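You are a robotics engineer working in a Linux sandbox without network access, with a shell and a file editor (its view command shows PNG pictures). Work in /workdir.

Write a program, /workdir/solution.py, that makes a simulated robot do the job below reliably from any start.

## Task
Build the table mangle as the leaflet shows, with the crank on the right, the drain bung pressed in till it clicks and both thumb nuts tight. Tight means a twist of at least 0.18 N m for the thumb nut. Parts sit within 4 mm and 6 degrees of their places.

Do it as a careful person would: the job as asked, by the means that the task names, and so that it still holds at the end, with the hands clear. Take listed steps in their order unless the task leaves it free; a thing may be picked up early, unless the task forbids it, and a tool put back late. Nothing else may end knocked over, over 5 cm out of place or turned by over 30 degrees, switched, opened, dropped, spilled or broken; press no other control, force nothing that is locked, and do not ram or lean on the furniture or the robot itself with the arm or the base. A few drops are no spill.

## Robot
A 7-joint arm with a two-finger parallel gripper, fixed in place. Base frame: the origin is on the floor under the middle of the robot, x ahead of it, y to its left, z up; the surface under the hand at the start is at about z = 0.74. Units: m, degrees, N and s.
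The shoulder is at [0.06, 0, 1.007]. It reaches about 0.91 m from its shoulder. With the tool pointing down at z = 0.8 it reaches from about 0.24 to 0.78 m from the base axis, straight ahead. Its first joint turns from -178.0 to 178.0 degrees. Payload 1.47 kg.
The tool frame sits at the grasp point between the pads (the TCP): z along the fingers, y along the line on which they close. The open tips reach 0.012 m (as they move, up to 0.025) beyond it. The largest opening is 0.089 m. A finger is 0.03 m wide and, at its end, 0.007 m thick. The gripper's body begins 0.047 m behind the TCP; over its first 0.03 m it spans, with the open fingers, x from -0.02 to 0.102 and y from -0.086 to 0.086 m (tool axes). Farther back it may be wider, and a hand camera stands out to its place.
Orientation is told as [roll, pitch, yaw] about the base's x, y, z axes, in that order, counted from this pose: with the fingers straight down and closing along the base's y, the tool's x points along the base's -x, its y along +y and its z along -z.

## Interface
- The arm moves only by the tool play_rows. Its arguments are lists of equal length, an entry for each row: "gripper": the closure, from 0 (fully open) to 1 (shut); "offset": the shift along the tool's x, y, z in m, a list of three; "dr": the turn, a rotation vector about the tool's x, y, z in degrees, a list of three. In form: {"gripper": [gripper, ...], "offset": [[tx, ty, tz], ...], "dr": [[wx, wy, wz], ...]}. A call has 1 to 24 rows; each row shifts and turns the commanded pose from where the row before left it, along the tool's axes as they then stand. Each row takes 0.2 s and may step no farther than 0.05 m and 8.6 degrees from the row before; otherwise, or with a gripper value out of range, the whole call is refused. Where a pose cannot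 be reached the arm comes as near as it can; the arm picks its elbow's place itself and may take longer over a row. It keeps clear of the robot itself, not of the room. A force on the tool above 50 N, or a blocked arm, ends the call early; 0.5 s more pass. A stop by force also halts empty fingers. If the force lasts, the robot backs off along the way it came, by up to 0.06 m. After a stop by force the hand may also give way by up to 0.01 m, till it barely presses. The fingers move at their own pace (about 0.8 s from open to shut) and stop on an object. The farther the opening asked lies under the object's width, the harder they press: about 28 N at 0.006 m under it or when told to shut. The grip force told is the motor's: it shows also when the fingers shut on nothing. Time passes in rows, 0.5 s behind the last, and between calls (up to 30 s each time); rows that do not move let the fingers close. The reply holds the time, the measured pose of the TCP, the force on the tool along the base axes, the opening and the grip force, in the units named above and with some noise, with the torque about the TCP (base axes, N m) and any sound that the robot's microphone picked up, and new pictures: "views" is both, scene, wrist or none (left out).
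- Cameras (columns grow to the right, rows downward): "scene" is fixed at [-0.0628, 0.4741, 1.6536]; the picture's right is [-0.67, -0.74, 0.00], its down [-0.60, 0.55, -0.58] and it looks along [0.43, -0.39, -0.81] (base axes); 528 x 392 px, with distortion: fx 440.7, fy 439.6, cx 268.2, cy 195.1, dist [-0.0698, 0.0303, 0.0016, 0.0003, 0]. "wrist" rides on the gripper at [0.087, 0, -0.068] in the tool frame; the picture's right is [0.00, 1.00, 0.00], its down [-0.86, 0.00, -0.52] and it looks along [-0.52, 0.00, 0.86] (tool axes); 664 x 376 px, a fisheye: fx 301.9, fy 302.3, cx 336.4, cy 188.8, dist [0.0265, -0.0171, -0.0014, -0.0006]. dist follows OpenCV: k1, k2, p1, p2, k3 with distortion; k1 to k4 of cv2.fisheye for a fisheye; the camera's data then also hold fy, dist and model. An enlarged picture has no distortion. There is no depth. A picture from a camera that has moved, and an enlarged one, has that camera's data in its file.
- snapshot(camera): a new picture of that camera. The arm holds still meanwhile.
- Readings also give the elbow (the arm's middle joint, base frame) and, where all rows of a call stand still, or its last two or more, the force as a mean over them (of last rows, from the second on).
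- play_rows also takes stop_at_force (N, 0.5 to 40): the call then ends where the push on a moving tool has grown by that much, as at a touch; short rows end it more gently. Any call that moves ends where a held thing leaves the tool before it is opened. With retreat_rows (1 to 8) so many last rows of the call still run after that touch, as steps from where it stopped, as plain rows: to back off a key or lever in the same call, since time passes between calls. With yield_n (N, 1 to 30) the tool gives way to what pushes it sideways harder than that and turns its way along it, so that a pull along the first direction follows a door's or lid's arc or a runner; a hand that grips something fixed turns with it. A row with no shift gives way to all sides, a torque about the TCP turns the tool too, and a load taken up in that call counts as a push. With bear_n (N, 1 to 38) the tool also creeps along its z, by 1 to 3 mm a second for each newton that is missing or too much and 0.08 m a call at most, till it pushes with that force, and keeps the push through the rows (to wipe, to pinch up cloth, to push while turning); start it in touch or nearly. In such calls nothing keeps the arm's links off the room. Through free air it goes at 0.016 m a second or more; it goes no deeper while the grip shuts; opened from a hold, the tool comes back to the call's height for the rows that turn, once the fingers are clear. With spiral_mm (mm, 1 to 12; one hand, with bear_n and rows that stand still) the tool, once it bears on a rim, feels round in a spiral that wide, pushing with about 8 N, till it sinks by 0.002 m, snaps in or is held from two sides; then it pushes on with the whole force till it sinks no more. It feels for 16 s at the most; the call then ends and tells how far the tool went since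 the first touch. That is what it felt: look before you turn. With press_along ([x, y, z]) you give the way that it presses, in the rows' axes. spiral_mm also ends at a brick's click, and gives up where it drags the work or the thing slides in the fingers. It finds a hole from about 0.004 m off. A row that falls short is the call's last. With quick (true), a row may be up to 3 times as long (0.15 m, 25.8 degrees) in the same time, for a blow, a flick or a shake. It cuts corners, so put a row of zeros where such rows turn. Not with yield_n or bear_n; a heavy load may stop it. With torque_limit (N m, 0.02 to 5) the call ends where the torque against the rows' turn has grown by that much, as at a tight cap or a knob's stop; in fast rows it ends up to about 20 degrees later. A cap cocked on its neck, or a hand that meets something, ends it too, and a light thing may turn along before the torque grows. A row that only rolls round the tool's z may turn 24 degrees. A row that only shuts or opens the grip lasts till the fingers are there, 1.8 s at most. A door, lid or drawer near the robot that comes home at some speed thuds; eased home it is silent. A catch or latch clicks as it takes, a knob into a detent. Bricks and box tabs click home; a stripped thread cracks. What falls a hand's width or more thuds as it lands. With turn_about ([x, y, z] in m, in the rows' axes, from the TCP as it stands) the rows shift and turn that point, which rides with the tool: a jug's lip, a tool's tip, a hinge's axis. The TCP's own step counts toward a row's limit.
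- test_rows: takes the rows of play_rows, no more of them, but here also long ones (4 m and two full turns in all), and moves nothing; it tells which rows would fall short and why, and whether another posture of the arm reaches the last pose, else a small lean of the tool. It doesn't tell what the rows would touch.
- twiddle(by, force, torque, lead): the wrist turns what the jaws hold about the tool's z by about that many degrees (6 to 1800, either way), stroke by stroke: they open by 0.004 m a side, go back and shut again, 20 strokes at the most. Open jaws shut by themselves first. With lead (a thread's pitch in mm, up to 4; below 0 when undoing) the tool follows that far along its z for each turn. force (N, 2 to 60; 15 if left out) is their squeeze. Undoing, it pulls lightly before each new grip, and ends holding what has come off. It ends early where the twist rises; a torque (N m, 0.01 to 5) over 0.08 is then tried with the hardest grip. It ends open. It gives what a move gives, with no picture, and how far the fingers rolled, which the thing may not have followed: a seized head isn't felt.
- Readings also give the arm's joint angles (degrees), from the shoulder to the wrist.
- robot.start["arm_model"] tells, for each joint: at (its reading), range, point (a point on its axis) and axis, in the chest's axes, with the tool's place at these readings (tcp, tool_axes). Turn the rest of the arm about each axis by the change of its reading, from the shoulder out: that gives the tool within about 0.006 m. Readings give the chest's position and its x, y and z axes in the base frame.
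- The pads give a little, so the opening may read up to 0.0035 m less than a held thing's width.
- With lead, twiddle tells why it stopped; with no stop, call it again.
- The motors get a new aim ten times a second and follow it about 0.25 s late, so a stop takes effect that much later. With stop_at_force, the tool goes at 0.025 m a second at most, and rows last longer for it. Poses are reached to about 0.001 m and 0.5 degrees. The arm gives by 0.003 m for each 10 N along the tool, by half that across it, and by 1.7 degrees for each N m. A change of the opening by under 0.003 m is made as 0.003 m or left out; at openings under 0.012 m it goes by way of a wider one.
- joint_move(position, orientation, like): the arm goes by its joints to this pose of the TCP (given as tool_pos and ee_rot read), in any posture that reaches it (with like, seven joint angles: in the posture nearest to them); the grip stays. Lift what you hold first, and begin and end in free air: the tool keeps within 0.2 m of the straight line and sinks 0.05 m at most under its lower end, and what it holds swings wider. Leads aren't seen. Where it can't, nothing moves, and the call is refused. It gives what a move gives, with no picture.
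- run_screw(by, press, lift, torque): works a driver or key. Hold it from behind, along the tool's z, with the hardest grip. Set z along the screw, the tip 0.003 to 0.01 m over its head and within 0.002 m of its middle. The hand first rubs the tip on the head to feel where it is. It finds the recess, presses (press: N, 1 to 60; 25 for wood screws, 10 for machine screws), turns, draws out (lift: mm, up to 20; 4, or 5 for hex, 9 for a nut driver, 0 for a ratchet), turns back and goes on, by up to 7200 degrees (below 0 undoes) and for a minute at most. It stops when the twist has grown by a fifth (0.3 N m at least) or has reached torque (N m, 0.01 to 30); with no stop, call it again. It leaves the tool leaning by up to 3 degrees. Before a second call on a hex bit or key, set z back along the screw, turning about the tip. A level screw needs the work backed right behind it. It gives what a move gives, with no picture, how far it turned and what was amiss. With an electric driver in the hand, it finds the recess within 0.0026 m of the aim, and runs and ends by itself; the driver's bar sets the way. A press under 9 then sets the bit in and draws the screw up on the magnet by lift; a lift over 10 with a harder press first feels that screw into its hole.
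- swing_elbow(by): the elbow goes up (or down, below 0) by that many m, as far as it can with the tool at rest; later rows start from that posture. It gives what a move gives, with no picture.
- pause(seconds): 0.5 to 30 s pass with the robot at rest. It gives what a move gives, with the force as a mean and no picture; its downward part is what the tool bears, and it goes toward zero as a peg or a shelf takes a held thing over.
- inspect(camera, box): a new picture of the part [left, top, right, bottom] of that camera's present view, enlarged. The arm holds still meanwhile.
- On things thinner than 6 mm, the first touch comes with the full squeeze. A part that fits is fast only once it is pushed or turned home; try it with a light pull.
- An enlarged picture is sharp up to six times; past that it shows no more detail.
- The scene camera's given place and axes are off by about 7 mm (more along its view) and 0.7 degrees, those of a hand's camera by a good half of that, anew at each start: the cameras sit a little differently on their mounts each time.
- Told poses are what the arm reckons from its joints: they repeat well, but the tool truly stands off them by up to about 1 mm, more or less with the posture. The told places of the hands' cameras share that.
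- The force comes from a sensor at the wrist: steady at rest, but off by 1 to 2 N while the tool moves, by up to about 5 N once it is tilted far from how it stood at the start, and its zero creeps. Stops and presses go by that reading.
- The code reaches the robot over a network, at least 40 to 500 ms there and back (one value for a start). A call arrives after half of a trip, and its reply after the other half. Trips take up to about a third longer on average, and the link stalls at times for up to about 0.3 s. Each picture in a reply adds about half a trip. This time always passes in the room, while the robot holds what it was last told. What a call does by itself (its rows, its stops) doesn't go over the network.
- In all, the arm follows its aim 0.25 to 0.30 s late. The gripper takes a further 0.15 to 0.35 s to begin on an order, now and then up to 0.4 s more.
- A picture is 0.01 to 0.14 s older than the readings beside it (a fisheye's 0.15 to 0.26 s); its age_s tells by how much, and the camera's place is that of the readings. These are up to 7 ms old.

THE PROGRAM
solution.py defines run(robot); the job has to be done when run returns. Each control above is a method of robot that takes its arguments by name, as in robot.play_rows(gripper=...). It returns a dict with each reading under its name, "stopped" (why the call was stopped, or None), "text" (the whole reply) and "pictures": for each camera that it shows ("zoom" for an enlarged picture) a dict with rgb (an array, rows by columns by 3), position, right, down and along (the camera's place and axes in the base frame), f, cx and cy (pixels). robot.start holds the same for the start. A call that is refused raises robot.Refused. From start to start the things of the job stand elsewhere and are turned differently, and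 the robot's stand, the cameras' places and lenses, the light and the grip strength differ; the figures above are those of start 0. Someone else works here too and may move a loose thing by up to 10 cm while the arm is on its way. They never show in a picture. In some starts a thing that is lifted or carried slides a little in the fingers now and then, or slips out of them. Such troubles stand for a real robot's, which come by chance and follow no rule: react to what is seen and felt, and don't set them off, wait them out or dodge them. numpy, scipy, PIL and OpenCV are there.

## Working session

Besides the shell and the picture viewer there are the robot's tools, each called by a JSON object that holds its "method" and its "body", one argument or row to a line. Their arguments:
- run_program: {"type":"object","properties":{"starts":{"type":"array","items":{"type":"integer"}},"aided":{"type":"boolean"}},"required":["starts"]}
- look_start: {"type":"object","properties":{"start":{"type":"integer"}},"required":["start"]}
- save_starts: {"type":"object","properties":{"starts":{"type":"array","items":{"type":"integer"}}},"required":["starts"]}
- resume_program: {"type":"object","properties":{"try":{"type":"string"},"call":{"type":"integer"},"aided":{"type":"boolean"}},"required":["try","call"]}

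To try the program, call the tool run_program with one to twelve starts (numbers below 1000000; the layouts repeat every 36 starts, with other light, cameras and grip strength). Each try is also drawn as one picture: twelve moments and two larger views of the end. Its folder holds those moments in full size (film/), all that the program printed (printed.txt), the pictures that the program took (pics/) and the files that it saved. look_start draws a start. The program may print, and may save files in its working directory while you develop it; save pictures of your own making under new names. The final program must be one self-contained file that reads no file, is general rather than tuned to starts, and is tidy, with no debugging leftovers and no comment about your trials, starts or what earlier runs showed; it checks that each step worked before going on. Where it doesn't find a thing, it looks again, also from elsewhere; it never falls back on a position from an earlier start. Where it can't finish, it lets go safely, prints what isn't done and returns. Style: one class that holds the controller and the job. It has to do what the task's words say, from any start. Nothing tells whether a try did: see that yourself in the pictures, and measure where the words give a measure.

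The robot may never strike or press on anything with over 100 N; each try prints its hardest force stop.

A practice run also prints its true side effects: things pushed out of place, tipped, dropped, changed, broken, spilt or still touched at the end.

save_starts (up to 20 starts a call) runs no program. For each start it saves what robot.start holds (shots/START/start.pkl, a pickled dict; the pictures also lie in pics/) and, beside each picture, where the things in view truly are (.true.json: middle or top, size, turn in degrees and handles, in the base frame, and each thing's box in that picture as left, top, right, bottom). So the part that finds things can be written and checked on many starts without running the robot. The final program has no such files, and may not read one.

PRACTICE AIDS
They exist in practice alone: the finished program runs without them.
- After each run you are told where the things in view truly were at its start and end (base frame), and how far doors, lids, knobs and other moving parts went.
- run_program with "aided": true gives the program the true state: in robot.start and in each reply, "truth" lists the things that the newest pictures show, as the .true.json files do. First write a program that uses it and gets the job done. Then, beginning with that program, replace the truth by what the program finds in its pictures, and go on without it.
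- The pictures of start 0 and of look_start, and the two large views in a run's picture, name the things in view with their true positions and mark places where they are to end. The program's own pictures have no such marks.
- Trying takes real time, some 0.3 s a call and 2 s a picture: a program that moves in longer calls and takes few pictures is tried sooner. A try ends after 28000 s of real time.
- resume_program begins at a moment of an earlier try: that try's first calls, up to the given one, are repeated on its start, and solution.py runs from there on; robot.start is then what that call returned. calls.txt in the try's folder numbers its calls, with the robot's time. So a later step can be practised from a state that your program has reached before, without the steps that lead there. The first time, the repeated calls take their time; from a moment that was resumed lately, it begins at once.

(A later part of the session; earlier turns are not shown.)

```bash
cd /workdir; cat src/c_vision.py src/d_arm.py
```

```text
# ---------------------------------------------------------------- pictures

def view_of(picture):
    """A picture with its camera's pose as told."""
    u, _, w = np.linalg.svd(np.array([picture["right"], picture["down"], picture["along"]]).T)
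    pose = shift(*np.array(picture["position"]) * 1000)
    pose[:3, :3] = u @ w
    rgb = np.asarray(picture["rgb"], np.float32)
    return Record(pose=pose, lens=picture.get("model"), dist=picture.get("dist"),
                  focal=np.array([picture["f"], picture.get("fy", picture["f"])]),
                  centre=np.array([picture["cx"], picture["cy"]]), size=np.array(rgb.shape[1::-1]),
                  tone=cv2.GaussianBlur(np.log(rgb + 25), (0, 0), 0.8), fingers=[], maps={})


def pixels(view, points):
    """Where points, given in the camera's axes, show in its picture."""
    x, y, z = np.moveaxis(points, -1, 0)
    if view.lens == "fisheye":
        radius = np.hypot(x, y) + 1e-9
        angle = np.arctan2(radius, z)
        scale = angle * np.polyval([*view.dist[::-1], 1], angle ** 2) / radius
    else:
        scale = 1 / np.maximum(z, 1)
        if view.lens == "radial":
            k1, k2, _, _, k3 = view.dist
            scale = scale * np.polyval([k3, k2, k1, 1], np.minimum((x * x + y * y) * scale ** 2, 1.5))
    return np.stack([x * scale, y * scale], -1) * view.focal + view.centre


def project(view, points):
    return pixels(view, apply(inv(view.pose), points))


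def in_picture(view, spots, border=0):
    return ((spots > border) & (spots < view.size - 1 - border)).all(-1)


def sample(image, spots):
    spots = spots.astype(np.float32)
    return cv2.remap(image, spots[..., 0], spots[..., 1], cv2.INTER_LINEAR)


def unhidden(view, points, blockers):
    """Which of the points (base frame) are in the picture with nothing known before them."""
    clear = in_picture(view, project(view, points), 4)
    for model, pose in [*blockers, *view.fingers]:
        eye, local = apply(inv(pose), view.pose[:3, 3]), apply(inv(pose), points)
        ray = unit(local - eye)
        near = clear & (norm(np.cross(model.middle - eye, ray), axis=1) < model.radius)
        if near.any():
            clear[near] = ~hidden_by(model, eye, local[near])
    return clear


def outline(view, model, pose, blockers, most):
    """The edge points that the view shows (base frame), their outward normals in the picture,
    and which of them lie on the model's rim."""
    eye = apply(inv(pose), view.pose[:3, 3])
    ray = eye - model.points
    left, right = (ray * model.left).sum(1) > 0, (ray * model.right).sum(1) > 0
    index = np.flatnonzero(np.where(model.sharp, left | right, left ^ right))
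    index = index[in_picture(view, project(view, apply(pose, model.points[index])), 4)]
    index = index[::1 + len(index) // (2 * most)]
    index = index[~hidden_by(model, eye, model.points[index])]
    index = index[unhidden(view, apply(pose, model.points[index]), blockers)]
    points = apply(pose, model.points[index])
    along, outward = (project(view, points + 0.1 * way[index] @ pose[:3, :3].T) - project(view, points)
                      for way in (model.tangents, model.left + model.right))
    normals = unit(along[:, ::-1] * [1, -1])
    normals[(normals * outward).sum(1) < 0] *= -1
    return points, normals, (left ^ right)[index]


def edge_field(view, blur):
    """Edge strength and direction (as a doubled angle) at each pixel."""
    if ("edges", blur) not in view.maps:
        if blur:
            field = cv2.GaussianBlur(edge_field(view, 0), (0, 0), blur) * max(1, blur / 2.5)
        else:
            dy, dx = np.gradient(view.tone, axis=(0, 1))
            field = np.dstack([(dx * dx - dy * dy).sum(2), 2 * (dx * dy).sum(2)])
            field /= (dx * dx + dy * dy).sum(2)[..., None] + 0.035 ** 2
        view.maps["edges", blur] = field
    return view.maps["edges", blur]


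def nearest_edges(view, spots, normals, reach):
    """The offset along each normal to the likeliest edge within reach; NaN where there is none."""
    steps = np.arange(-reach - 1, reach + 2)
    line = spots[:, None] + steps[:, None] * normals[:, None]
    along = normals[:, None, ::-1] * [1, -1]
    tone = sum(sample(view.tone, line + k * along) for k in (-1.5, 0, 1.5)) / 3
    slope = norm(tone[:, 2:] - tone[:, :-2], axis=2)
    before, here, after = slope[:, :-2], slope[:, 1:-1], slope[:, 2:]
    peaks = (here >= after) & (here > before) & (here > 0.05)
    merit = peaks * np.minimum(here, 0.3 + 0.1 * here) * np.exp(-0.5 * (steps[2:-2] / (0.6 * reach)) ** 2)
    best = np.arange(len(spots)), merit.argmax(1)
    bend = np.minimum(before[best] - 2 * here[best] + after[best], -1e-9)
    offset = steps[2:-2][best[1]] + 0.5 * (before[best] - after[best]) / bend
    return np.where(peaks.any(1), offset, np.nan)


def nudged(pose, pivot, change):
    """The pose shifted along and turned about the pivot's axes."""
    return pivot @ shift(*change[:3]) @ twist(change[3:]) @ inv(pivot) @ pose


def pixel_rates(view, points, normals, pivot):
    """How fast edge points move along their normals with each of the six changes about the pivot."""
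    axes = pivot[:3, :3].T
    motions = [*np.broadcast_to(axes[:, None], (3, *points.shape)),
               *np.radians(np.cross(axes[:, None], points - pivot[:3, 3]))]
    moved = project(view, points + 0.01 * np.array(motions)) - project(view, points)
    return (moved * normals).sum(2).T / 0.01


def pivot_of(model, pose, axes):
    pivot = axes.copy()
    pivot[:3, 3] = apply(pose, model.middle)
    return pivot


def search(model, pose, views, spread, blockers=(), axes=np.eye(4), paint=None, rounds=5):
    """The pose near the given one that the views' edges (and paint) support best, and its score."""
    chance = np.random.default_rng(0)
    spread = np.array(spread, float)
    score = 0.0
    for _ in range(rounds):
        pivot = pivot_of(model, pose, axes)
        changes = chance.uniform(-1, 1, (240, 6)) * spread
        changes[0] = 0
        turns = Rotation.from_rotvec(changes[:, 3:], degrees=True).as_matrix().transpose(0, 2, 1)
        total, count = np.zeros(len(changes)), 0
        for view in views:
            points, normals, rim = outline(view, model, pose, blockers, 120)
            if len(points) < 12:
                continue
            spots = pixels(view, apply(inv(view.pose) @ pivot,
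                                       apply(inv(pivot), points) @ turns + changes[:, None, :3]))
            wander = np.sqrt(((spots - spots[0]) ** 2).sum(2).mean())
            blur = int(2 ** np.clip(np.round(np.log2(wander / 4 + 0.1)), 0, 4))
            doubled = np.c_[normals[:, 0] ** 2 - normals[:, 1] ** 2, 2 * normals[:, 0] * normals[:, 1]]
            total += (sample(edge_field(view, blur), spots) * doubled).sum((1, 2))
            if paint:
                field, step = paint_field(view, paint, blur), (1 + blur) * normals * rim[:, None]
                total += (sample(field, spots - step) - 0.7 * sample(field, spots + step)).sum(1)
            count += len(points)
        if not count:
            return pose, 0.0
        pose, score = nudged(pose, pivot, changes[total.argmax()]), total.max() / count
        spread *= 0.55
    return pose, score


def fit(model, pose, views, doubt, blockers=(), axes=np.eye(4), reaches=(5, 4, 3, 3), mount_doubt=None):
    """Draws the model's edges onto the views' edges by weighted least squares.

    doubt is how far off each of the six changes may be. With mount_doubt the cameras' common
    mounting error is fitted too and the views are put right. Gives the pose and the share of
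    edge points that then lie on an edge.
    """
    doubt = np.r_[doubt, np.zeros(6) if mount_doubt is None else mount_doubt]
    moved, support, count = np.zeros(12), 0.0, 0
    for reach in reaches:
        pivot = pivot_of(model, pose, axes)
        rates, offsets = [np.zeros((0, 12))], [np.zeros(0)]
        for view in views:
            points, normals, _ = outline(view, model, pose, blockers, 700)
            if len(points):
                offsets.append(nearest_edges(view, project(view, points), normals, reach))
                rates.append(np.c_[pixel_rates(view, points, normals, pivot),
                                   -pixel_rates(view, points, normals, view.pose)] * doubt)
        rates, offsets = np.vstack(rates), np.concatenate(offsets)
        count, found = len(offsets), np.isfinite(offsets)
        if found.sum() < 12:
            return Record(pose=pose, support=0.0, count=count)
        rates, offsets, step = rates[found], offsets[found], np.zeros(12)
        for _ in range(5):
            misfit = offsets - rates @ step
            weights = min(1, 60 / len(offsets)) / (1 + (misfit / max(0.7, reach / 4)) ** 2)
            step = np.linalg.solve((rates.T * weights) @ rates + np.eye(12), (rates.T * weights) @ offsets - moved)
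        moved += step
        near = max(1.3, 0.45 * min(view.focal[0] / norm(view.pose[:3, 3] - pivot[:3, 3]) for view in views))
        support = (abs(offsets - rates @ step) < near).sum() / count
        pose = nudged(pose, pivot, step[:6] * doubt[:6])
        for view in views if mount_doubt is not None else ():
            view.pose = nudged(view.pose, view.pose, step[6:] * doubt[6:])
    return Record(pose=pose, support=support, count=count)


# Ranges of red over green, green over blue and brightness (logarithms), told from the board's wood.
PAINTS = {"red": ((0.2, 3), (-0.6, -0.08), (-3, 1)),
          "gold": ((-0.1, 0.5), (0.22, 2), (-3, 1)),
          "black": ((-0.2, 0.1), (-0.4, -0.06), (-3, -0.7)),
          "wire": ((-0.14, 0.06), (-0.35, -0.07), (-3, 1)),
          "steel": ((-0.16, -0.03), (-0.35, -0.15), (-0.7, 1)),
          "slate": ((-0.28, -0.13), (-0.4, -0.21), (-1.1, -0.05)),
          "cream": ((-0.11, 0), (-0.18, -0.05), (-0.3, 1)),
          "copper": ((0.12, 0.42), (-0.1, 0.22), (-1.3, -0.2)),
          "blue": ((-0.8, 0.1), (-1.2, -0.33), (-2, 0.3))}
PAINT_SOFTNESS = (0.05, 0.06, 0.25)
WOOD = (0.1, 0.23)


def colours(view):
    red, green, blue = np.moveaxis(view.tone, 2, 0)
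    return np.dstack([red - green, green - blue, green])


def wood_of(view):
    """The colour of the board in this view: the commonest of the bright, mildly warm ones."""
    colour = colours(view)[::4, ::4].reshape(-1, 3)
    woody = colour[(abs(colour[:, :2] - WOOD) < (0.12, 0.13)).all(1) & (colour[:, 2] > 4.5)]
    if len(woody) < 0.04 * len(colour):
        return np.array([*WOOD, 5.25])
    return np.median(woody[woody[:, 2] >= np.percentile(woody[:, 2], 35)], axis=0)


def paint_field(view, paint, blur):
    """How much each pixel looks like the given paint, from 0 to 1."""
    if (paint, blur) not in view.maps:
        if blur:
            field = cv2.GaussianBlur(paint_field(view, paint, 0), (0, 0), blur)
        else:
            colour = colours(view) - wood_of(view).astype(np.float32)
            low, high = np.array(PAINTS[paint], np.float32).T
            field = np.clip(0.5 + np.minimum(colour - low, high - colour) / PAINT_SOFTNESS, 0, 1).min(2)
        view.maps[paint, blur] = field.astype(np.float32)
    return view.maps[paint, blur]


def paint_spots(views, kind, model_pose, grid, blockers, count):
    """The places and turns, on a level grid, where a part's outline would best fit its paint."""
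    seen, painted = np.full(grid.shape[:2], 0.3), np.zeros(grid.shape[:2])
    for view in views:
        clear = unhidden(view, grid.reshape(-1, 3), blockers).reshape(seen.shape)
        seen += clear
        painted += clear * sample(paint_field(view, kind.paint, 1), project(view, grid))
    cell = norm(grid[0, 1] - grid[0, 0])
    half = abs(model_pose[:2, :3]) @ kind.size / 2 + 2
    steps = np.arange(-round(norm(half) / cell) - 4, round(norm(half) / cell) + 5) * cell
    turns = range(0, 180, 10) if half.max() > 40 else [0]
    scores = []
    for turn in turns:
        beyond = (abs(np.dstack(np.meshgrid(steps, steps)) @ spin("z", turn)[:2, :2]) - half).max(2)
        inner, ring = beyond < 0, (beyond > 3) & (beyond < 13)
        scores.append(cv2.filter2D(painted / seen, -1, inner / inner.sum() - ring / ring.sum()))
    best, spots = np.max(scores, axis=0), []
    while len(spots) < count and best.max() > 0.12:
        cell_index = np.unravel_index(best.argmax(), best.shape)
        spots.append((grid[cell_index], turns[np.argmax(scores, axis=0)[cell_index]]))
        best[norm(grid - grid[cell_index], axis=2) < 20 + half.max() / 2] = 0
    return spots


# ---------------------------------------------------------------- the arm's postures and ways

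SHOULDER = np.array([60.0, 0.0, 1007.0])
UPPER_ARM, FOREARM = 297.7, 351.2
CAMERA_PLACE, CAMERA_AXIS = np.array([87.0, 0.0, -68.0]), np.array([-0.518, 0.0, 0.855])
READY_JOINTS = [0, -20, 0, 90, 0, 110, 0]


def posture(tool):
    """The wrist's place (from the shoulder), bend and roll, and the forearm's way, with the elbow up."""
    along = tool[:3, 2]
    flange = tool[:3, 3] - 247 * along - SHOULDER
    forearm = unit(flange * [1, 1, 0] - 100 * UP)
    for _ in range(5):
        outward = unit(forearm - (forearm @ along) * along)
        wrist = flange - 76 * outward
        span = norm(wrist)
        fold = np.arccos(np.clip((span ** 2 + FOREARM ** 2 - UPPER_ARM ** 2) / (2 * span * FOREARM), -1, 1))
        pitch = np.arcsin(wrist[2] / span) - fold - np.radians(12.75)
        forearm = np.cos(pitch) * unit(wrist * [1, 1, 0]) + np.sin(pitch) * UP
    return wrist, angle_between(forearm, along), angle_between(outward, tool[:3, 0]), forearm


def forearm_pose(tool):
    wrist, _, _, forearm = posture(tool)
    return shift(*SHOULDER + wrist) @ twist(swing(UP, forearm))


def strain(tool):
    """0 for a tool pose that the arm takes with ease, 1 at the edge of what it can take."""
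    wrist, bend, roll, _ = posture(tool)
    span, out = norm(wrist), wrist @ unit(tool[:3, 3] * [1, 1, 0])
    return max(0, (span - 590) / 52, (200 - span) / 55, (170 - out) / 90,
               (roll - 100) / 60, (35 - bend) / 22, (bend - 135) / 30)


def effort(tool):
    """The cost of working at a tool pose; the fingers have to close on a level line."""
    return 10 * max(strain(tool), strain(shift(z=40) @ tool)) ** 4 if abs(tool[2, 1]) < 0.22 else np.inf


def within_reach(tool):
    """The tool pose, drawn toward the robot as far as the arm's length needs."""
    while norm(posture(tool)[0]) > 642 and norm(tool[:2, 3]) > 400:
        tool = shift(*-4 * unit(tool[:3, 3] * [1, 1, 0])) @ tool
    return tool


def hand_at(heading, lean=0.0):
    """Fingers down, the camera toward the heading; a positive lean lowers the camera."""
    return spin("z", heading) @ spin("y", lean) @ FINGERS_DOWN


def blend(start, goal, count):
    """Poses from start to goal that turn the hand the way round that the wrist allows."""
    leans = [swing(-UP, pose[:3, 2]) for pose in (start, goal)]
    headings = [bearing_of((twist(-lean) @ pose)[:3, 0]) for lean, pose in zip(leans, (start, goal))]
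    azimuths = [bearing_of(pose[:3, 3]) for pose in (start, goal)]
    headings = [azimuth + wrap(heading - azimuth) for heading, azimuth in zip(headings, azimuths)]
    ends = np.array([[*pose[:3, 3], *lean, heading] for pose, lean, heading in zip((start, goal), leans, headings)])
    return [shift(*row[:3]) @ twist(row[3:6]) @ hand_at(row[6]) for row in np.linspace(*ends, count)]


def grip_of(at, heading, lean, width, play, cost=0.0):
    """A way to hold a part: the middle of the finger tips at a point, opening by play a side."""
    pose = shift(*at) @ hand_at(heading, lean) @ shift(z=-tip_reach(width))
    return Record(pose=pose, width=width, play=play, cost=cost + abs(lean) / 5)


def twins(kind, pose):
    """The poses that a part's symmetry makes equal to this one."""
    return [pose @ spin("z", turn) for turn in range(0, 360, kind.period or 15)]


def moving_grips(kind, pose):
    """Grips for setting a small resting part down elsewhere, each with the rest it then has.

    The steeply leaning ones (tips) turn it by a quarter turn toward upright on the way.
    """
    middle, axis = apply(pose, kind.model.middle), pose[:3, 2]
    if abs(axis[2]) < 0.7:
        headings = bearing_of(axis) + np.arange(0, 360, 180 if kind.name == "spring" else 90)
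    else:
        headings = bearing_of(pose[:3, 0]) + np.arange(0, 360, 90 if kind.period else 30)
    grips = []
    leans = [(lean, 0) for lean in (0, 8, -8, 16, -16, 28, -28)] + [(35, -90), (-55, 90)]
    for heading, (lean, turn) in product(headings, leans):
        hand = hand_at(heading, lean)
        quarter = twist(-turn * hand[:3, 1])
        rest = resting(kind.model, quarter @ pose)
        width = np.ptp(apply(inv(hand) @ pose, np.vstack(kind.model.corners))[:, 1])
        if turn and (kind.name == "bung" or rest[2, 2] < axis[2] + 0.5):
            continue
        for back, up in product((0, 3, 6) if turn else (0,), (-4, -1, 2)):
            cost = (back + up) / 3 + 4 * abs(axis @ hand[:3, 1])
            grip = grip_of(middle + up * UP + back * quarter[2, :3], heading, lean, width, 3, cost)
            grip.pose, grip.rest, grip.tips = inv(pose) @ grip.pose, rest, bool(turn)
            if lowest_point([(fingers_model(round(width)), rest @ grip.pose)]) > 1:
                grips.append(grip)
    return sorted(grips, key=lambda grip: grip.cost)
```

```bash
cd /workdir; sed -n 1,300p src/e_class.py
```

```text
# ---------------------------------------------------------------- the controller and the job

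SECOND_TRIES = ((0, 0), (0, 0), (0, 1), (0, -1), (1.5, 0), (-1.5, 0))
NUT_TWIST = 0.27


class MangleBuilder:
    """The controller and the job. A step that goes wrong raises RuntimeError and is tried again."""

    def __init__(self, robot):
        self.robot = robot
        self.heard = ""
        self.read(robot.start)
        self.aim = self.tool
        self.opening = FULL_OPENING
        self.wide = view_of(robot.start["pictures"]["wrist"])
        self.camera = inv(self.tool) @ self.wide.pose
        self.hand = model_of(hand_solids(), 3)
        self.forearm = model_of(forearm_solids(), 8)
        self.frame_model = model_of(frame_solids(), 2)
        self.neighbours = model_of(neighbour_solids(), 6)
        self.crank_room = model_of(crank_room_solids(), 6)
        self.kinds = kit()
        self.frame = None
        self.parts = []
        self.held = None

    # ------------------------------------------------------------ moving

    def read(self, reply):
        self.reply = reply
        self.tool = shift(*np.array(reply["tool_pos"]) * 1000)
        self.tool[:3, :3] = Rotation.from_euler("xyz", reply["ee_rot"], degrees=True).as_matrix()
        self.tool = self.tool @ spin("y", 180)
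        self.heard += str(reply.get("heard", ""))
        self.gap = reply["finger_gap"] * 1000
        self.force = np.array(reply.get("mean force", reply["ft_force"]))

    def play(self, *poses, pace=45.0, still=0, **options):
        """Goes straight through the poses, pace mm a row; gives why it was stopped, if it was."""
        rows = []
        for pose in poses:
            change = inv(self.aim) @ pose
            turn = turn_of(change)
            count = int(np.ceil(max(norm(change[:3, 3]) / pace, norm(turn) / 8, 0.1)))
            rows += [(twist(-turn * k / count)[:3, :3] @ change[:3, 3] / count / 1000, turn / count)
                     for k in range(count)]
            self.aim = pose
        rows += [(np.zeros(3), np.zeros(3))] * still
        for first in range(0, len(rows), 24):
            batch = rows[first:first + 24]
            self.read(self.robot.play_rows(gripper=[1 - self.opening / FULL_OPENING] * len(batch),
                                           offset=[row[0].tolist() for row in batch],
                                           dr=[row[1].tolist() for row in batch], **options))
            if self.reply["stopped"]:
                self.aim = self.tool
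                return self.reply["stopped"]
        return None

    def move(self, *poses, pace=45.0, still=0):
        """A move through free air, which has to arrive."""
        stopped = self.play(*poses, pace=pace, still=still)
        self.check_load()
        miss = inv(self.aim) @ self.tool
        if stopped or norm(miss[:3, 3]) > 6 or norm(turn_of(miss)) > 3:
            self.aim = self.tool
            raise RuntimeError(stopped or "the arm fell short")

    def bodies(self, tool, gap=None):
        """The hand and what it holds, at a tool pose."""
        gap = self.gap if gap is None else gap
        load = [(self.held.kind.model, tool @ self.held.in_hand)] if self.held else []
        return [(self.hand, tool), (fingers_model(round(max(gap, 0))), tool), *load]

    def things(self, *but):
        """The frame and the parts whose places are known."""
        return [(self.frame_model, self.frame)] + [
            (part.kind.model, part.pose) for part in self.parts
            if part is not self.held and not any(part is other for other in but)]

    def obstacles(self, *but):
        return [*self.things(*but), (self.neighbours, self.frame)]

    def travel(self, goal, still=0):
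        """Rises, crosses to the goal at the least height that is clear, and sinks to it."""
        self.aim = start = self.tool
        obstacles = self.obstacles()
        need = min(clearance(self.bodies(pose), obstacles, 25) for pose in (start, goal)) - 2
        turn = norm(turn_of(inv(start) @ goal))
        count = 2 + int(max(norm(goal[:3, 3] - start[:3, 3]) / 40, turn / 7.5))
        level = blend(start, goal, count)
        under = [lowest_point(self.bodies(pose)) - BOARD_HEIGHT for pose in level]
        near = norm(goal[:2, 3] - start[:2, 3]) < 40 and turn < 30
        for height in (0, 100, 150, 225) if near else (100, 150, 225):
            way = [shift(z=max(0, height - low)) @ pose for pose, low in zip(level, under)]
            way = [*blend(start, way[0], 1 + int(max(0, height - under[0]) / 40))[1:-1], *way,
                   *blend(way[-1], goal, 1 + int(max(0, height - under[-1]) / 40))[1:-1]]
            way = [within_reach(pose) for pose in way]
            if all(clearance(self.bodies(pose), obstacles, need) >= need for pose in way):
                break
        self.move(*way, goal, pace=49, still=still)

    def settle(self, goal, tolerance=0.6):
        """Brings the measured pose onto the goal. Each try comes in anew, which frees the joints' friction."""
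        self.move(goal, pace=20, still=2)
        aside = shift(*2 * unit(np.cross(UP, goal[:3, 3])) + 2 * UP)
        for _ in range(4):
            miss = inv(self.tool) @ goal
            if norm(goal[:2, 3] - self.tool[:2, 3]) < tolerance and norm(miss[:3, 3]) < 1 and norm(turn_of(miss)) < 0.3:
                return
            aim = self.aim @ shift(*0.7 * miss[:3, 3]) @ twist(0.7 * turn_of(miss))
            self.move(aside @ aim, aside @ aim, aim, still=2)

    def sink(self, depth, force=5.0, pace=4.0):
        """Goes straight down till it has gone the depth or meets the force; gives the depth left."""
        start = self.tool[2, 3]
        stopped = self.play(shift(z=-depth) @ self.aim, pace=pace, stop_at_force=force)
        self.check_load()
        return depth - (start - self.tool[2, 3]) if stopped else 0.0

    def rise(self, height):
        self.move(within_reach(shift(z=height) @ self.aim), pace=15)

    def set_opening(self, opening):
        self.opening = float(np.clip(opening, 0, FULL_OPENING))
        self.play(self.aim)
        self.play(still=2)

    def check_load(self):
        """Notes a part that has left the fingers."""
        if self.held and self.gap < self.held.width - 4:
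            part, self.held = self.held, None
            self.forget(part)
            part.kind.dropped = True
            raise RuntimeError(f"the {part.kind.name} slipped out of the fingers")

    def get_ready(self, azimuth):
        """Brings the arm, high over the table, into its plain elbow-up posture."""
        self.play(shift(z=max(0, 1110 - self.tool[2, 3])) @ self.tool)
        place = apply(spin("z", azimuth), [0.4, 0, 1.11])
        self.read(self.robot.joint_move(position=place.tolist(), orientation=[0, 0, wrap(azimuth + 180)],
                                        like=[azimuth, *READY_JOINTS[1:]]))
        self.aim = self.tool

    # ------------------------------------------------------------ looking

    def picture(self, point, radius):
        """An enlarged picture from the hand's camera of what is within the radius of the point."""
        local = apply(inv(self.tool @ self.camera), point)
        half = np.clip(self.wide.focal[0] * np.arctan(radius / norm(local)), 120, self.wide.size[1] / 2 - 1)
        spot = np.clip(pixels(self.wide, local), half, self.wide.size - half)
        box = [int(edge) for edge in (*(spot - half), *(spot + half))]
        view = view_of(self.robot.inspect(camera="wrist", box=box)["pictures"]["zoom"])
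        view.pose = self.tool @ self.camera
        view.fingers = [(fingers_model(round(max(self.gap, 0))), self.tool)]
        return view

    def look(self, point, turn=0.0, lean=-10.0, distance=330.0, radius=240.0, insist=False):
        """Looks at a point from above, the camera turned by about that much from the far side."""
        choices = []
        for less, more, farther in product((1,) if insist else (1, 0.75, 0.5), range(-30, 31, 10), (0, 40, 80)):
            hand = hand_at(bearing_of(point) + turn * less, lean + more)
            tool = shift(*point - apply(hand, CAMERA_PLACE + (distance + farther) * CAMERA_AXIS)) @ hand
            choices.append((60 * strain(tool) ** 4 + abs(more) + 40 * (1 - less) + farther / 3, tool))
        for _, tool in sorted(choices, key=lambda choice: choice[0]):
            if clearance(self.bodies(tool), self.obstacles(), 25) >= 25:
                self.travel(tool, still=3)
                return self.picture(point, radius)
        raise RuntimeError("there is no room to look from")

    def spot_frame(self, view):
        """The frame's rough pose, its back away from the robot, from one wide picture."""
        spots = np.array(list(product(range(200, 900, 15), range(-600, 601, 15), [BOARD_HEIGHT + 13])))
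        red = sample(paint_field(view, "red", 8), project(view, spots)[None])[0]
        guesses = []
        for _ in range(3):
            spot = spots[red.argmax()]
            red[norm(spots - spot, axis=1) < 80] = 0
            for turn in (-30, 0, 30):
                pose = shift(*spot[:2], BOARD_HEIGHT) @ spin("z", bearing_of(spot) - 90 + turn)
                guesses.append(search(self.frame_model, pose, [view], (50, 50, 0, 0, 0, 20), paint="red", rounds=6))
        return max(guesses, key=lambda guess: guess[1])

    def find_frame(self):
        """Finds the frame and, from several sides of it, the hand camera's mounting error."""
        self.frame, score = self.spot_frame(view_of(self.robot.start["pictures"]["scene"]))
        self.get_ready(bearing_of(self.frame[:3, 3]))
        views = []
        for x, turn, lean in ((0, 0, -20), (-30, 85, 0), (-120, 0, 0), (120, 0, 0), (30, -85, 0)):
            views.append(self.look(apply(self.frame, [x, 0, 70]), turn, lean, 340))
            spread = (45, 45, 0, 0, 0, 5) if len(views) == 1 else (10, 10, 0, 0, 0, 2)
            self.frame, _ = search(self.frame_model, self.frame, views, spread, paint="red", rounds=6)
        found = fit(self.frame_model, self.frame, views, (10, 10, 0.5, 0, 0, 3),
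                    reaches=(16, 12, 9, 7, 5, 4, 3, 3), mount_doubt=(4, 4, 8, 0.7, 0.7, 0.7))
        self.frame, self.camera = found.pose, inv(self.tool) @ views[-1].pose
        return views

    # ------------------------------------------------------------ keeping track of the parts

    def forget(self, part):
        self.parts = [other for other in self.parts if other is not part]

    def missing(self, kind):
        return kind.count - sum(part.kind is kind for part in self.parts)

    def match(self, kind, spot, turn, rests, views):
        """The best way to lay a kind of part over what the views show at a spot."""
        blockers = self.things()
        views = sorted(views, key=lambda view: norm(project(view, spot) / view.size - 0.5)
                       - unhidden(view, spot + block((-9, 9), (-9, 9), [10]), blockers).sum())[:3]
        rise, roll, pitch = kind.slack
        spread = (7, 7, 0, 0, 0, 18) if kind.small else (35, 15, rise / 2, roll, pitch, 7)
        guesses = []
        for rest in rests:
            period = kind.period if abs(rest[2, 2]) > 0.9 else 360
            for more in range(0, period or 1, 30 if kind.small else 180):
                axes = spin("z", bearing_of(self.frame[:3, 0]) + turn + more)
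                pose = shift(*spot + rise / 2 * UP) @ axes @ rest
                guesses.append(search(kind.model, pose, views, spread, blockers, axes, kind.paint,
                                      rounds=3 if kind.small else 7))
        guesses.sort(key=lambda guess: -guess[1])
        return max((self.sight(kind, pose, views, blockers, 2 if kind.small else 4) for pose, _ in guesses[:3]),
                   key=lambda found: found.merit)

    def sight(self, kind, pose, views, blockers, doubt):
        """Measures a resting part that is within about the doubt (mm) of a pose."""
        rise, roll, pitch = kind.slack
        axes = spin("z", bearing_of(pose[:3, 0]))
        turn = np.degrees(0.8 * doubt / kind.model.radius)
        pose, score = search(kind.model, pose, views, (doubt, doubt, rise / 2, roll / 2, pitch / 2, turn),
                             blockers, axes, kind.paint, rounds=4)
        found = fit(kind.model, pose, views, (doubt, doubt, 0.4 + rise, roll, pitch, turn), blockers, axes)
        found.merit = score * found.support
        return found

    def ground(self, beyond):
        """A grid on the board, the frame's base and the pan, or on the table beyond the board's end."""
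        x, y = np.meshgrid(np.arange(*(385.0, 500) if beyond else (-399.0, 400), 3), np.arange(-144.0, 187, 3))
        pan = any(part.placed and part.kind.name == "pan" for part in self.parts)
        z = np.select([pan & (abs(x) < 86) & (abs(y) < 41), (abs(x) < 125) & (abs(y - 4) < 64), x < 400],
                      [17, 13, 0], -9)
        return apply(self.frame, np.dstack([x, y, z]))

    def take_stock(self, views, kinds, fallen=False, beyond=False):
        """Adds the missing parts of these kinds that the views show; fallen ones may lie any way up."""
        for kind in sorted(filter(self.missing, kinds), key=lambda kind: -kind.size.prod()):
            rests = kind.rests if fallen or kind.dropped or kind.name == "bung" else kind.rests[:1]
            height = apply(rests[0], kind.model.middle)[2] * UP
            finds = []
            for spot, turn in paint_spots(views, kind, rests[0], self.ground(beyond) + height, self.things(),
                                          10 if kind.small else 2):
                if sum(found.merit > 0.65 for found in finds) < self.missing(kind):
                    finds.append(self.match(kind, spot - height, turn, rests, views))
            self.finds = getattr(self, "finds", []) + [(kind, found) for found in finds]
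            for found in sorted(finds, key=lambda found: -found.merit):
                free = clearance([(kind.model, found.pose)], self.things(), 1) > -2.5
                if found.merit > 0.42 and free and self.missing(kind):
                    self.parts.append(Record(kind=kind, pose=found.pose, placed=False, views=[]))

    def find_parts(self, views=(), sweeps=6):
        """Looks over the board, from one side after another, till no part is missing."""
        views, kinds = list(views), list(self.kinds.values())
        sides = ((0, -10), (70, -10), (-70, -10), (0, -35), (100, 5), (-100, 5))
        for sweep, (turn, lean) in enumerate(sides[:sweeps]):
            for x in (-270, 0, 270):
                views.append(self.look(apply(self.frame, [x, 20, 10]), turn, lean))
                self.review(views[-1])
            self.take_stock(views[-8:], kinds, fallen=sweep > 1)
            if sweep > 1:
                self.take_stock(views[-8:], kinds, fallen=True, beyond=True)
            if not any(map(self.missing, kinds)):
                return

    def review(self, view):
        """Checks the loose parts that the view shows against it, and forgets those that are gone."""
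        for part in [part for part in self.parts if not part.placed]:
            middle = apply(part.pose, part.kind.model.middle)
            if unhidden(view, middle + block((-12, 12), (-12, 12), [0]), self.things(part)).all():
                if self.sight(part.kind, part.pose, [view], self.things(part), 2).merit < 0.3:
                    self.forget(part)

    def tell_ends(self, part):
        """Looks at a part's side from near, and turns its pose end for end if its mark says so."""
        kind = part.kind
        middle = apply(part.pose, kind.model.middle)
        turn = (bearing_of(part.pose[:3, 2]) - bearing_of(middle)) % 180 - 90 if abs(part.pose[2, 2]) < 0.7 else 0
        view = self.look(middle, turn, -10, 200 + kind.model.radius, kind.model.radius + 25, insist=True)
        blockers, guesses = self.things(part), []
        for pose in (part.pose, part.pose @ kind.flip):
            pose = self.sight(kind, pose, [view], blockers, 4).pose
            guesses.append((search(kind.mark, pose, [view], (1, 1, 0, 0, 0, 0), blockers)[1], pose))
        self.guesses = guesses
        part.pose = max(guesses, key=lambda guess: guess[0])[1]

    # ------------------------------------------------------------ choosing grips

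    def room(self, tool, gaps, part, pose):
        """The least gap round the hand, at these openings, on its way down to a part at a pose."""
        others = self.obstacles(part)
```

```bash
cd /workdir; sed -n 301,560p src/e_class.py
```

```text
        models = [self.hand, *(fingers_model(round(min(gap, FULL_OPENING))) for gap in gaps)]
        under = lowest_point([(model, tool) for model in models]) - lowest_point([(part.kind.model, pose)])
        if pose[2, 3] - BOARD_HEIGHT < 12 and under < 1:
            return 0
        room = clearance([(self.hand, tool)], [(part.kind.model, pose)], 10)
        room = clearance([(self.forearm, forearm_pose(tool))], others, room)
        for rise in (0, 15, 40, 80):
            room = clearance([(model, shift(z=rise) @ tool) for model in models], others, room)
            if room < 0:
                break
        return room

    def best_way(self, part, poses, grip, most_lift=0.0):
        """Of these equal poses of a part, the one where the hand holds it with the least trouble.

        The part may stay up to most_lift above the pose if the hand has no room lower down.
        """
        best, gaps = Record(cost=np.inf), (grip.width - 1, grip.width + 2 * grip.play)
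        for toil, pose in sorted(((effort(pose @ grip.pose), pose) for pose in poses), key=lambda pair: pair[0]):
            if toil > 12 or toil + 1.5 > best.cost:
                break
            for lift in np.linspace(most_lift, 0, 1 + int(3 * most_lift ** 0.4)):
                raised = shift(z=lift) @ pose
                room = self.room(raised @ grip.pose, gaps, part, raised)
                if room < min(2, 0.8 + most_lift / 40):
                    break
                cost = toil + 4 * lift / max(most_lift, 1) + 8 / room
                if cost < best.cost:
                    best = Record(cost=cost, pose=pose, lift=lift)
        return best

    def plan(self, parts, seat, grips, most_lift=0.0):
        """The part, the grip and the ways to take it up and to seat it that cost least."""
        best = Record(cost=np.inf)
        for grip in sorted(grips, key=lambda grip: grip.cost):
            takes = [(self.best_way(part, twins(part.kind, part.pose), grip), part)
                     for part in parts if grip.cost < best.cost]
            take, part = min(takes, key=lambda pair: pair[0].cost, default=(best, None))
            if grip.cost + take.cost < best.cost:
                put = self.best_way(part, twins(part.kind, self.frame @ seat), grip, most_lift)
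                if grip.cost + take.cost + put.cost < best.cost:
                    best = Record(cost=grip.cost + take.cost + put.cost, part=part, grip=grip, take=take.pose,
                                  seat=inv(self.frame) @ put.pose, lift=put.lift)
        return best if np.isfinite(best.cost) else None

    def free_spots(self, part):
        """Spots of the board with room for a part, the handiest first."""
        middle, reach = apply(part.pose, part.kind.model.middle), part.kind.model.radius + 30
        spots = [spot for spot in apply(self.frame, block(range(-360, 361, 30), range(-115, 151, 30), [0]))
                 if all(distance_to(model, apply(inv(pose), [spot + 5 * UP]), reach) >= reach
                        for model, pose in [*self.obstacles(part), (self.crank_room, self.frame)])]
        return sorted(spots, key=lambda spot: norm(spot - middle) + abs(norm(spot[:2]) - 480))

    def plan_move(self, part, grips):
        """A way to put a part where one of the grips can take it, or one that tips it toward upright."""
        kind, spots = part.kind, self.free_spots(part)[:30]
        ways = [(grip.cost - 30 * grip.tips + self.best_way(part, [part.pose], grip).cost, grip)
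                for grip in (moving_grips(kind, part.pose) if kind.small else ())]
        for _, grip in sorted((way for way in ways if way[0] < np.inf), key=lambda way: way[0])[:4]:
            onward = [(twin @ other.pose, other) for other in grips for twin in twins(kind, np.eye(4))]
            onward = [(pose, other) for pose, other in onward if abs((grip.rest @ pose)[2, 1]) < 0.1
                      and lowest_point([(self.hand, grip.rest @ pose),
                                        (fingers_model(round(other.width)), grip.rest @ pose)]) > 1][:2]
            onward = onward or [(other.pose, other) for other in moving_grips(kind, grip.rest) if other.tips][:4]
            onward = onward or [(grip.pose, grip)]
            puts = [(effort(put @ grip.pose) + effort(put @ pose) + rank / 20, put, pose, other)
                    for rank, spot in enumerate(spots) for turn in range(0, 360, 20)
                    for put in [shift(*spot) @ spin("z", turn) @ grip.rest] for pose, other in onward]
            for cost, put, pose, other in sorted(puts, key=lambda put: put[0])[:300]:
                if (cost < 12 and self.room(put @ pose, (other.width, other.width + 16), part, put) > 4
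                        and self.room(put @ grip.pose, (grip.width, grip.width + 12), part, put) > 4):
                    return Record(part=part, grip=grip, take=part.pose, put=put)
        raise RuntimeError(f"the hand has no room to take the {kind.name}")

    # ------------------------------------------------------------ taking and putting

    def pick(self, plan):
        """Takes the planned part, after a last look at it from just above."""
        part, grip, kind = plan.part, plan.grip, plan.part.kind
        self.opening = min(grip.width + 2 * grip.play, FULL_OPENING)
        top = -lowest_point([(kind.model, FINGERS_DOWN @ plan.take)])
        depth = top - lowest_point([(fingers_model(round(grip.width)), plan.take @ grip.pose)])
        self.travel(within_reach(shift(z=depth + 35) @ plan.take @ grip.pose), still=3)
        view = self.picture(apply(plan.take, kind.model.middle), kind.model.radius + 14)
        found = self.sight(kind, plan.take, [view], self.things(part), 3)
        if found.merit < 0.25:
            self.forget(part)
            raise RuntimeError(f"the {kind.name} is not where it was")
        part.pose = part.home = found.pose
        self.settle(shift(z=depth + 4) @ part.pose @ grip.pose, 0.4 if grip.play < 3 else 0.8)
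        if self.sink(self.tool[2, 3] - (part.pose @ grip.pose)[2, 3]) > 2:
            self.rise(depth + 20)
            self.forget(part)
            raise RuntimeError(f"the fingers met something at the {kind.name}")
        self.set_opening(grip.width - 8)
        if not -4 < self.gap - grip.width < 2.5:
            self.let_go(grip.width + 2 * grip.play, depth + 20)
            self.forget(part)
            raise RuntimeError(f"the fingers missed the {kind.name}")
        part.width, part.in_hand = self.gap, inv(self.tool) @ part.pose
        part.in_hand = self.squared(part, grip)
        self.held = part
        self.rise(30)

    def squared(self, part, grip):
        """The part's pose in the hand once the pads have centred and squared it."""
        across = (part.in_hand @ grip.pose)[:3, 1]
        pivot = shift(*apply(part.in_hand @ grip.pose, [0, 0, tip_reach(grip.width)]))
        pose = nudged(part.in_hand, pivot, [0, 0, 0, *swing(across, np.array([0.0, 1, 0]))])
        return shift(y=-pivot[1, 3]) @ pose

    def check_hold(self, view):
        """Measures where the held part sits in the hand; it may have slid down or swung."""
        part, kind = self.held, self.held.kind
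        pose, blockers = self.tool @ part.in_hand, self.things()
        axes = spin("z", bearing_of(self.tool[:3, 1]) - 90)
        found = fit(kind.model, pose, [view], (0.05, 0.5, 1, 0.1, 0.1, 0.2), blockers, axes, (10, 7, 5, 4, 3))
        loose = kind.name != "spring"
        slid, _ = search(kind.model, pose, [view], (4 * loose, 0.5, 8, 0, (12 if kind.small else 5) * loose, 0),
                         blockers, axes, kind.paint, rounds=7)
        slid = fit(kind.model, slid, [view], (loose, 0.5, 1.5, 0.3, 3 * loose, 0.3), blockers, axes)
        self.slid = slid, found
        if slid.support > found.support + 0.15:
            found = slid
        if found.support > 0.35:
            part.in_hand = inv(self.tool) @ found.pose
        return found

    def check_frame(self, view):
        """Measures the frame anew; it stands loose on the board."""
        blockers = [(part.kind.model, self.tool @ part.in_hand if part is self.held else part.pose)
                    for part in self.parts]
        found = fit(self.frame_model, self.frame, [view], (1, 1, 0.4, 0, 0, 0.1), blockers, self.frame,
                    reaches=(9, 7, 5, 4, 3))
        if found.support > 0.45 and found.count > 80:
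            for part in self.parts:
                if part.placed:
                    part.pose = found.pose @ inv(self.frame) @ part.pose
            self.frame = found.pose
        return found

    def let_go(self, opening, rise):
        if self.held:
            self.held.pose = self.tool @ self.held.in_hand
        self.held = None
        self.set_opening(opening)
        self.rise(rise)

    def set_down(self, pose):
        """Sets the held part down gently at a pose on the board."""
        part = self.held
        self.travel(shift(z=25) @ pose @ inv(part.in_hand), still=3)
        self.check_hold(self.picture(apply(self.tool @ part.in_hand, part.kind.model.middle),
                                     part.kind.model.radius + 14))
        self.settle(shift(z=14) @ pose @ inv(part.in_hand))
        self.sink(17, force=3, pace=2)
        self.let_go(self.gap + 8, 45)
        part.pose = pose

    def move_aside(self, part, grips=()):
        plan = self.plan_move(part, grips)
        self.pick(plan)
        self.set_down(plan.put)

    def loose(self, kind):
        return [part for part in self.parts if part.kind is kind and not part.placed]

    def fetch(self, kind, seat, grips, most_lift):
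        """Finds a loose part of the kind and takes it in a grip that suits the seat."""
        for _ in range(6):
            if self.missing(kind):
                self.find_parts()
            if not self.loose(kind):
                raise RuntimeError(f"the {kind.name} was not found")
            count = len(self.parts)
            self.review(self.look(np.mean([apply(part.pose, kind.model.middle) for part in self.loose(kind)], axis=0)))
            if len(self.parts) < count:
                self.find_parts(sweeps=2)
                continue
            if kind.flip is not None:
                self.tell_ends(self.loose(kind)[0])
            plan = self.plan(self.loose(kind), seat, grips, most_lift)
            if plan:
                self.pick(plan)
                return plan
            self.move_aside(self.loose(kind)[0], grips)
        raise RuntimeError(f"the {kind.name} could not be taken")

    def line_up(self):
        """Measures the held part and the frame under it in one picture."""
        part = self.held
        view = self.picture(apply(self.tool @ part.in_hand, part.kind.model.middle) - 10 * UP,
                            part.kind.model.radius + 30)
        self.check_hold(view)
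        self.check_frame(view)

    def insert(self, plan, entry, slack=1.5, force=6.0):
        """Lowers the held part to its seat, which it first can touch from the entry height over it."""
        part = plan.part
        self.travel(within_reach(shift(z=entry + 14) @ self.frame @ plan.seat @ inv(part.in_hand)), still=3)
        for aside in SECOND_TRIES:
            self.line_up()
            goal = self.frame @ shift(*aside) @ plan.seat @ inv(part.in_hand)
            self.settle(shift(z=entry + 3) @ goal, 0.45)
            beyond = 0.0 if plan.lift else 2.0
            if self.sink(self.tool[2, 3] - goal[2, 3] - plan.lift + beyond, force) < beyond + slack:
                return
            self.move(shift(z=goal[2, 3] + entry + 14 - self.aim[2, 3]) @ self.aim, pace=10, still=3)
        raise RuntimeError(f"the {part.kind.name} does not go in")

    def release(self, plan, rise):
        """Leaves the held part at its seat and draws the hand up."""
        self.let_go(plan.grip.width + 2 * plan.grip.play, rise)
        plan.part.pose, plan.part.placed = self.frame @ plan.seat, True

    def seated(self, kind, seat):
        """The part of the kind that is taken to be at the seat, if there is one."""
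        spot = apply(self.frame @ seat, kind.model.middle)
        return next((part for part in self.parts if part.kind is kind and part.placed
                     and norm(apply(part.pose, kind.model.middle) - spot) < 20), None)

    def check_seat(self, kind, seat):
        """Looks whether a part of the kind sits at the seat, and keeps track of what it sees."""
        view = self.look(apply(self.frame @ seat, kind.model.middle), -85 * int(seat[0, 3] / POST_X), 5,
                         220 + kind.model.radius, 45 + kind.model.radius)
        self.check_frame(view)
        self.forget(self.seated(kind, seat))
        pose, score = search(kind.model, self.frame @ seat, [view], (2, 2, 0, 0, 0, 1), self.things(), paint=kind.paint)
        found = fit(kind.model, pose, [view], (1, 1, 0.5, 0.5, 0.5, 0.5), self.things())
        found.off = norm(apply(found.pose, kind.model.middle) - apply(self.frame @ seat, kind.model.middle))
        found.merit = score * found.support
        self.seen = found
        if found.merit > 0.1 and found.off < 3.5:
            self.parts.append(Record(kind=kind, pose=found.pose, placed=True))
        return self.seated(kind, seat)

    def install(self, name, seat, grips, put, most_lift=0.0, approach=None):
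        """Gets a part of that name onto its seat by means of put, unless it is seen there already."""
        kind = self.kinds[name]
        part = (self.missing(kind) or self.seated(kind, seat)) and self.check_seat(kind, seat)
        if not part:
            put(self.fetch(kind, seat if approach is None else approach, grips, most_lift))
            part = self.check_seat(kind, seat)
        if not part:
            kind.dropped = True
            raise RuntimeError(f"the {name} is not in its place")
        return part

    def recover(self):
        """After trouble: empties the hand, straightens the arm and looks the board over anew."""
        self.aim = self.tool
        if self.held:
            self.set_down(self.held.home)
        self.play(shift(z=40) @ self.tool, pace=10)
        self.get_ready(bearing_of(self.frame[:3, 3]))
        self.find_parts(sweeps=1)
```

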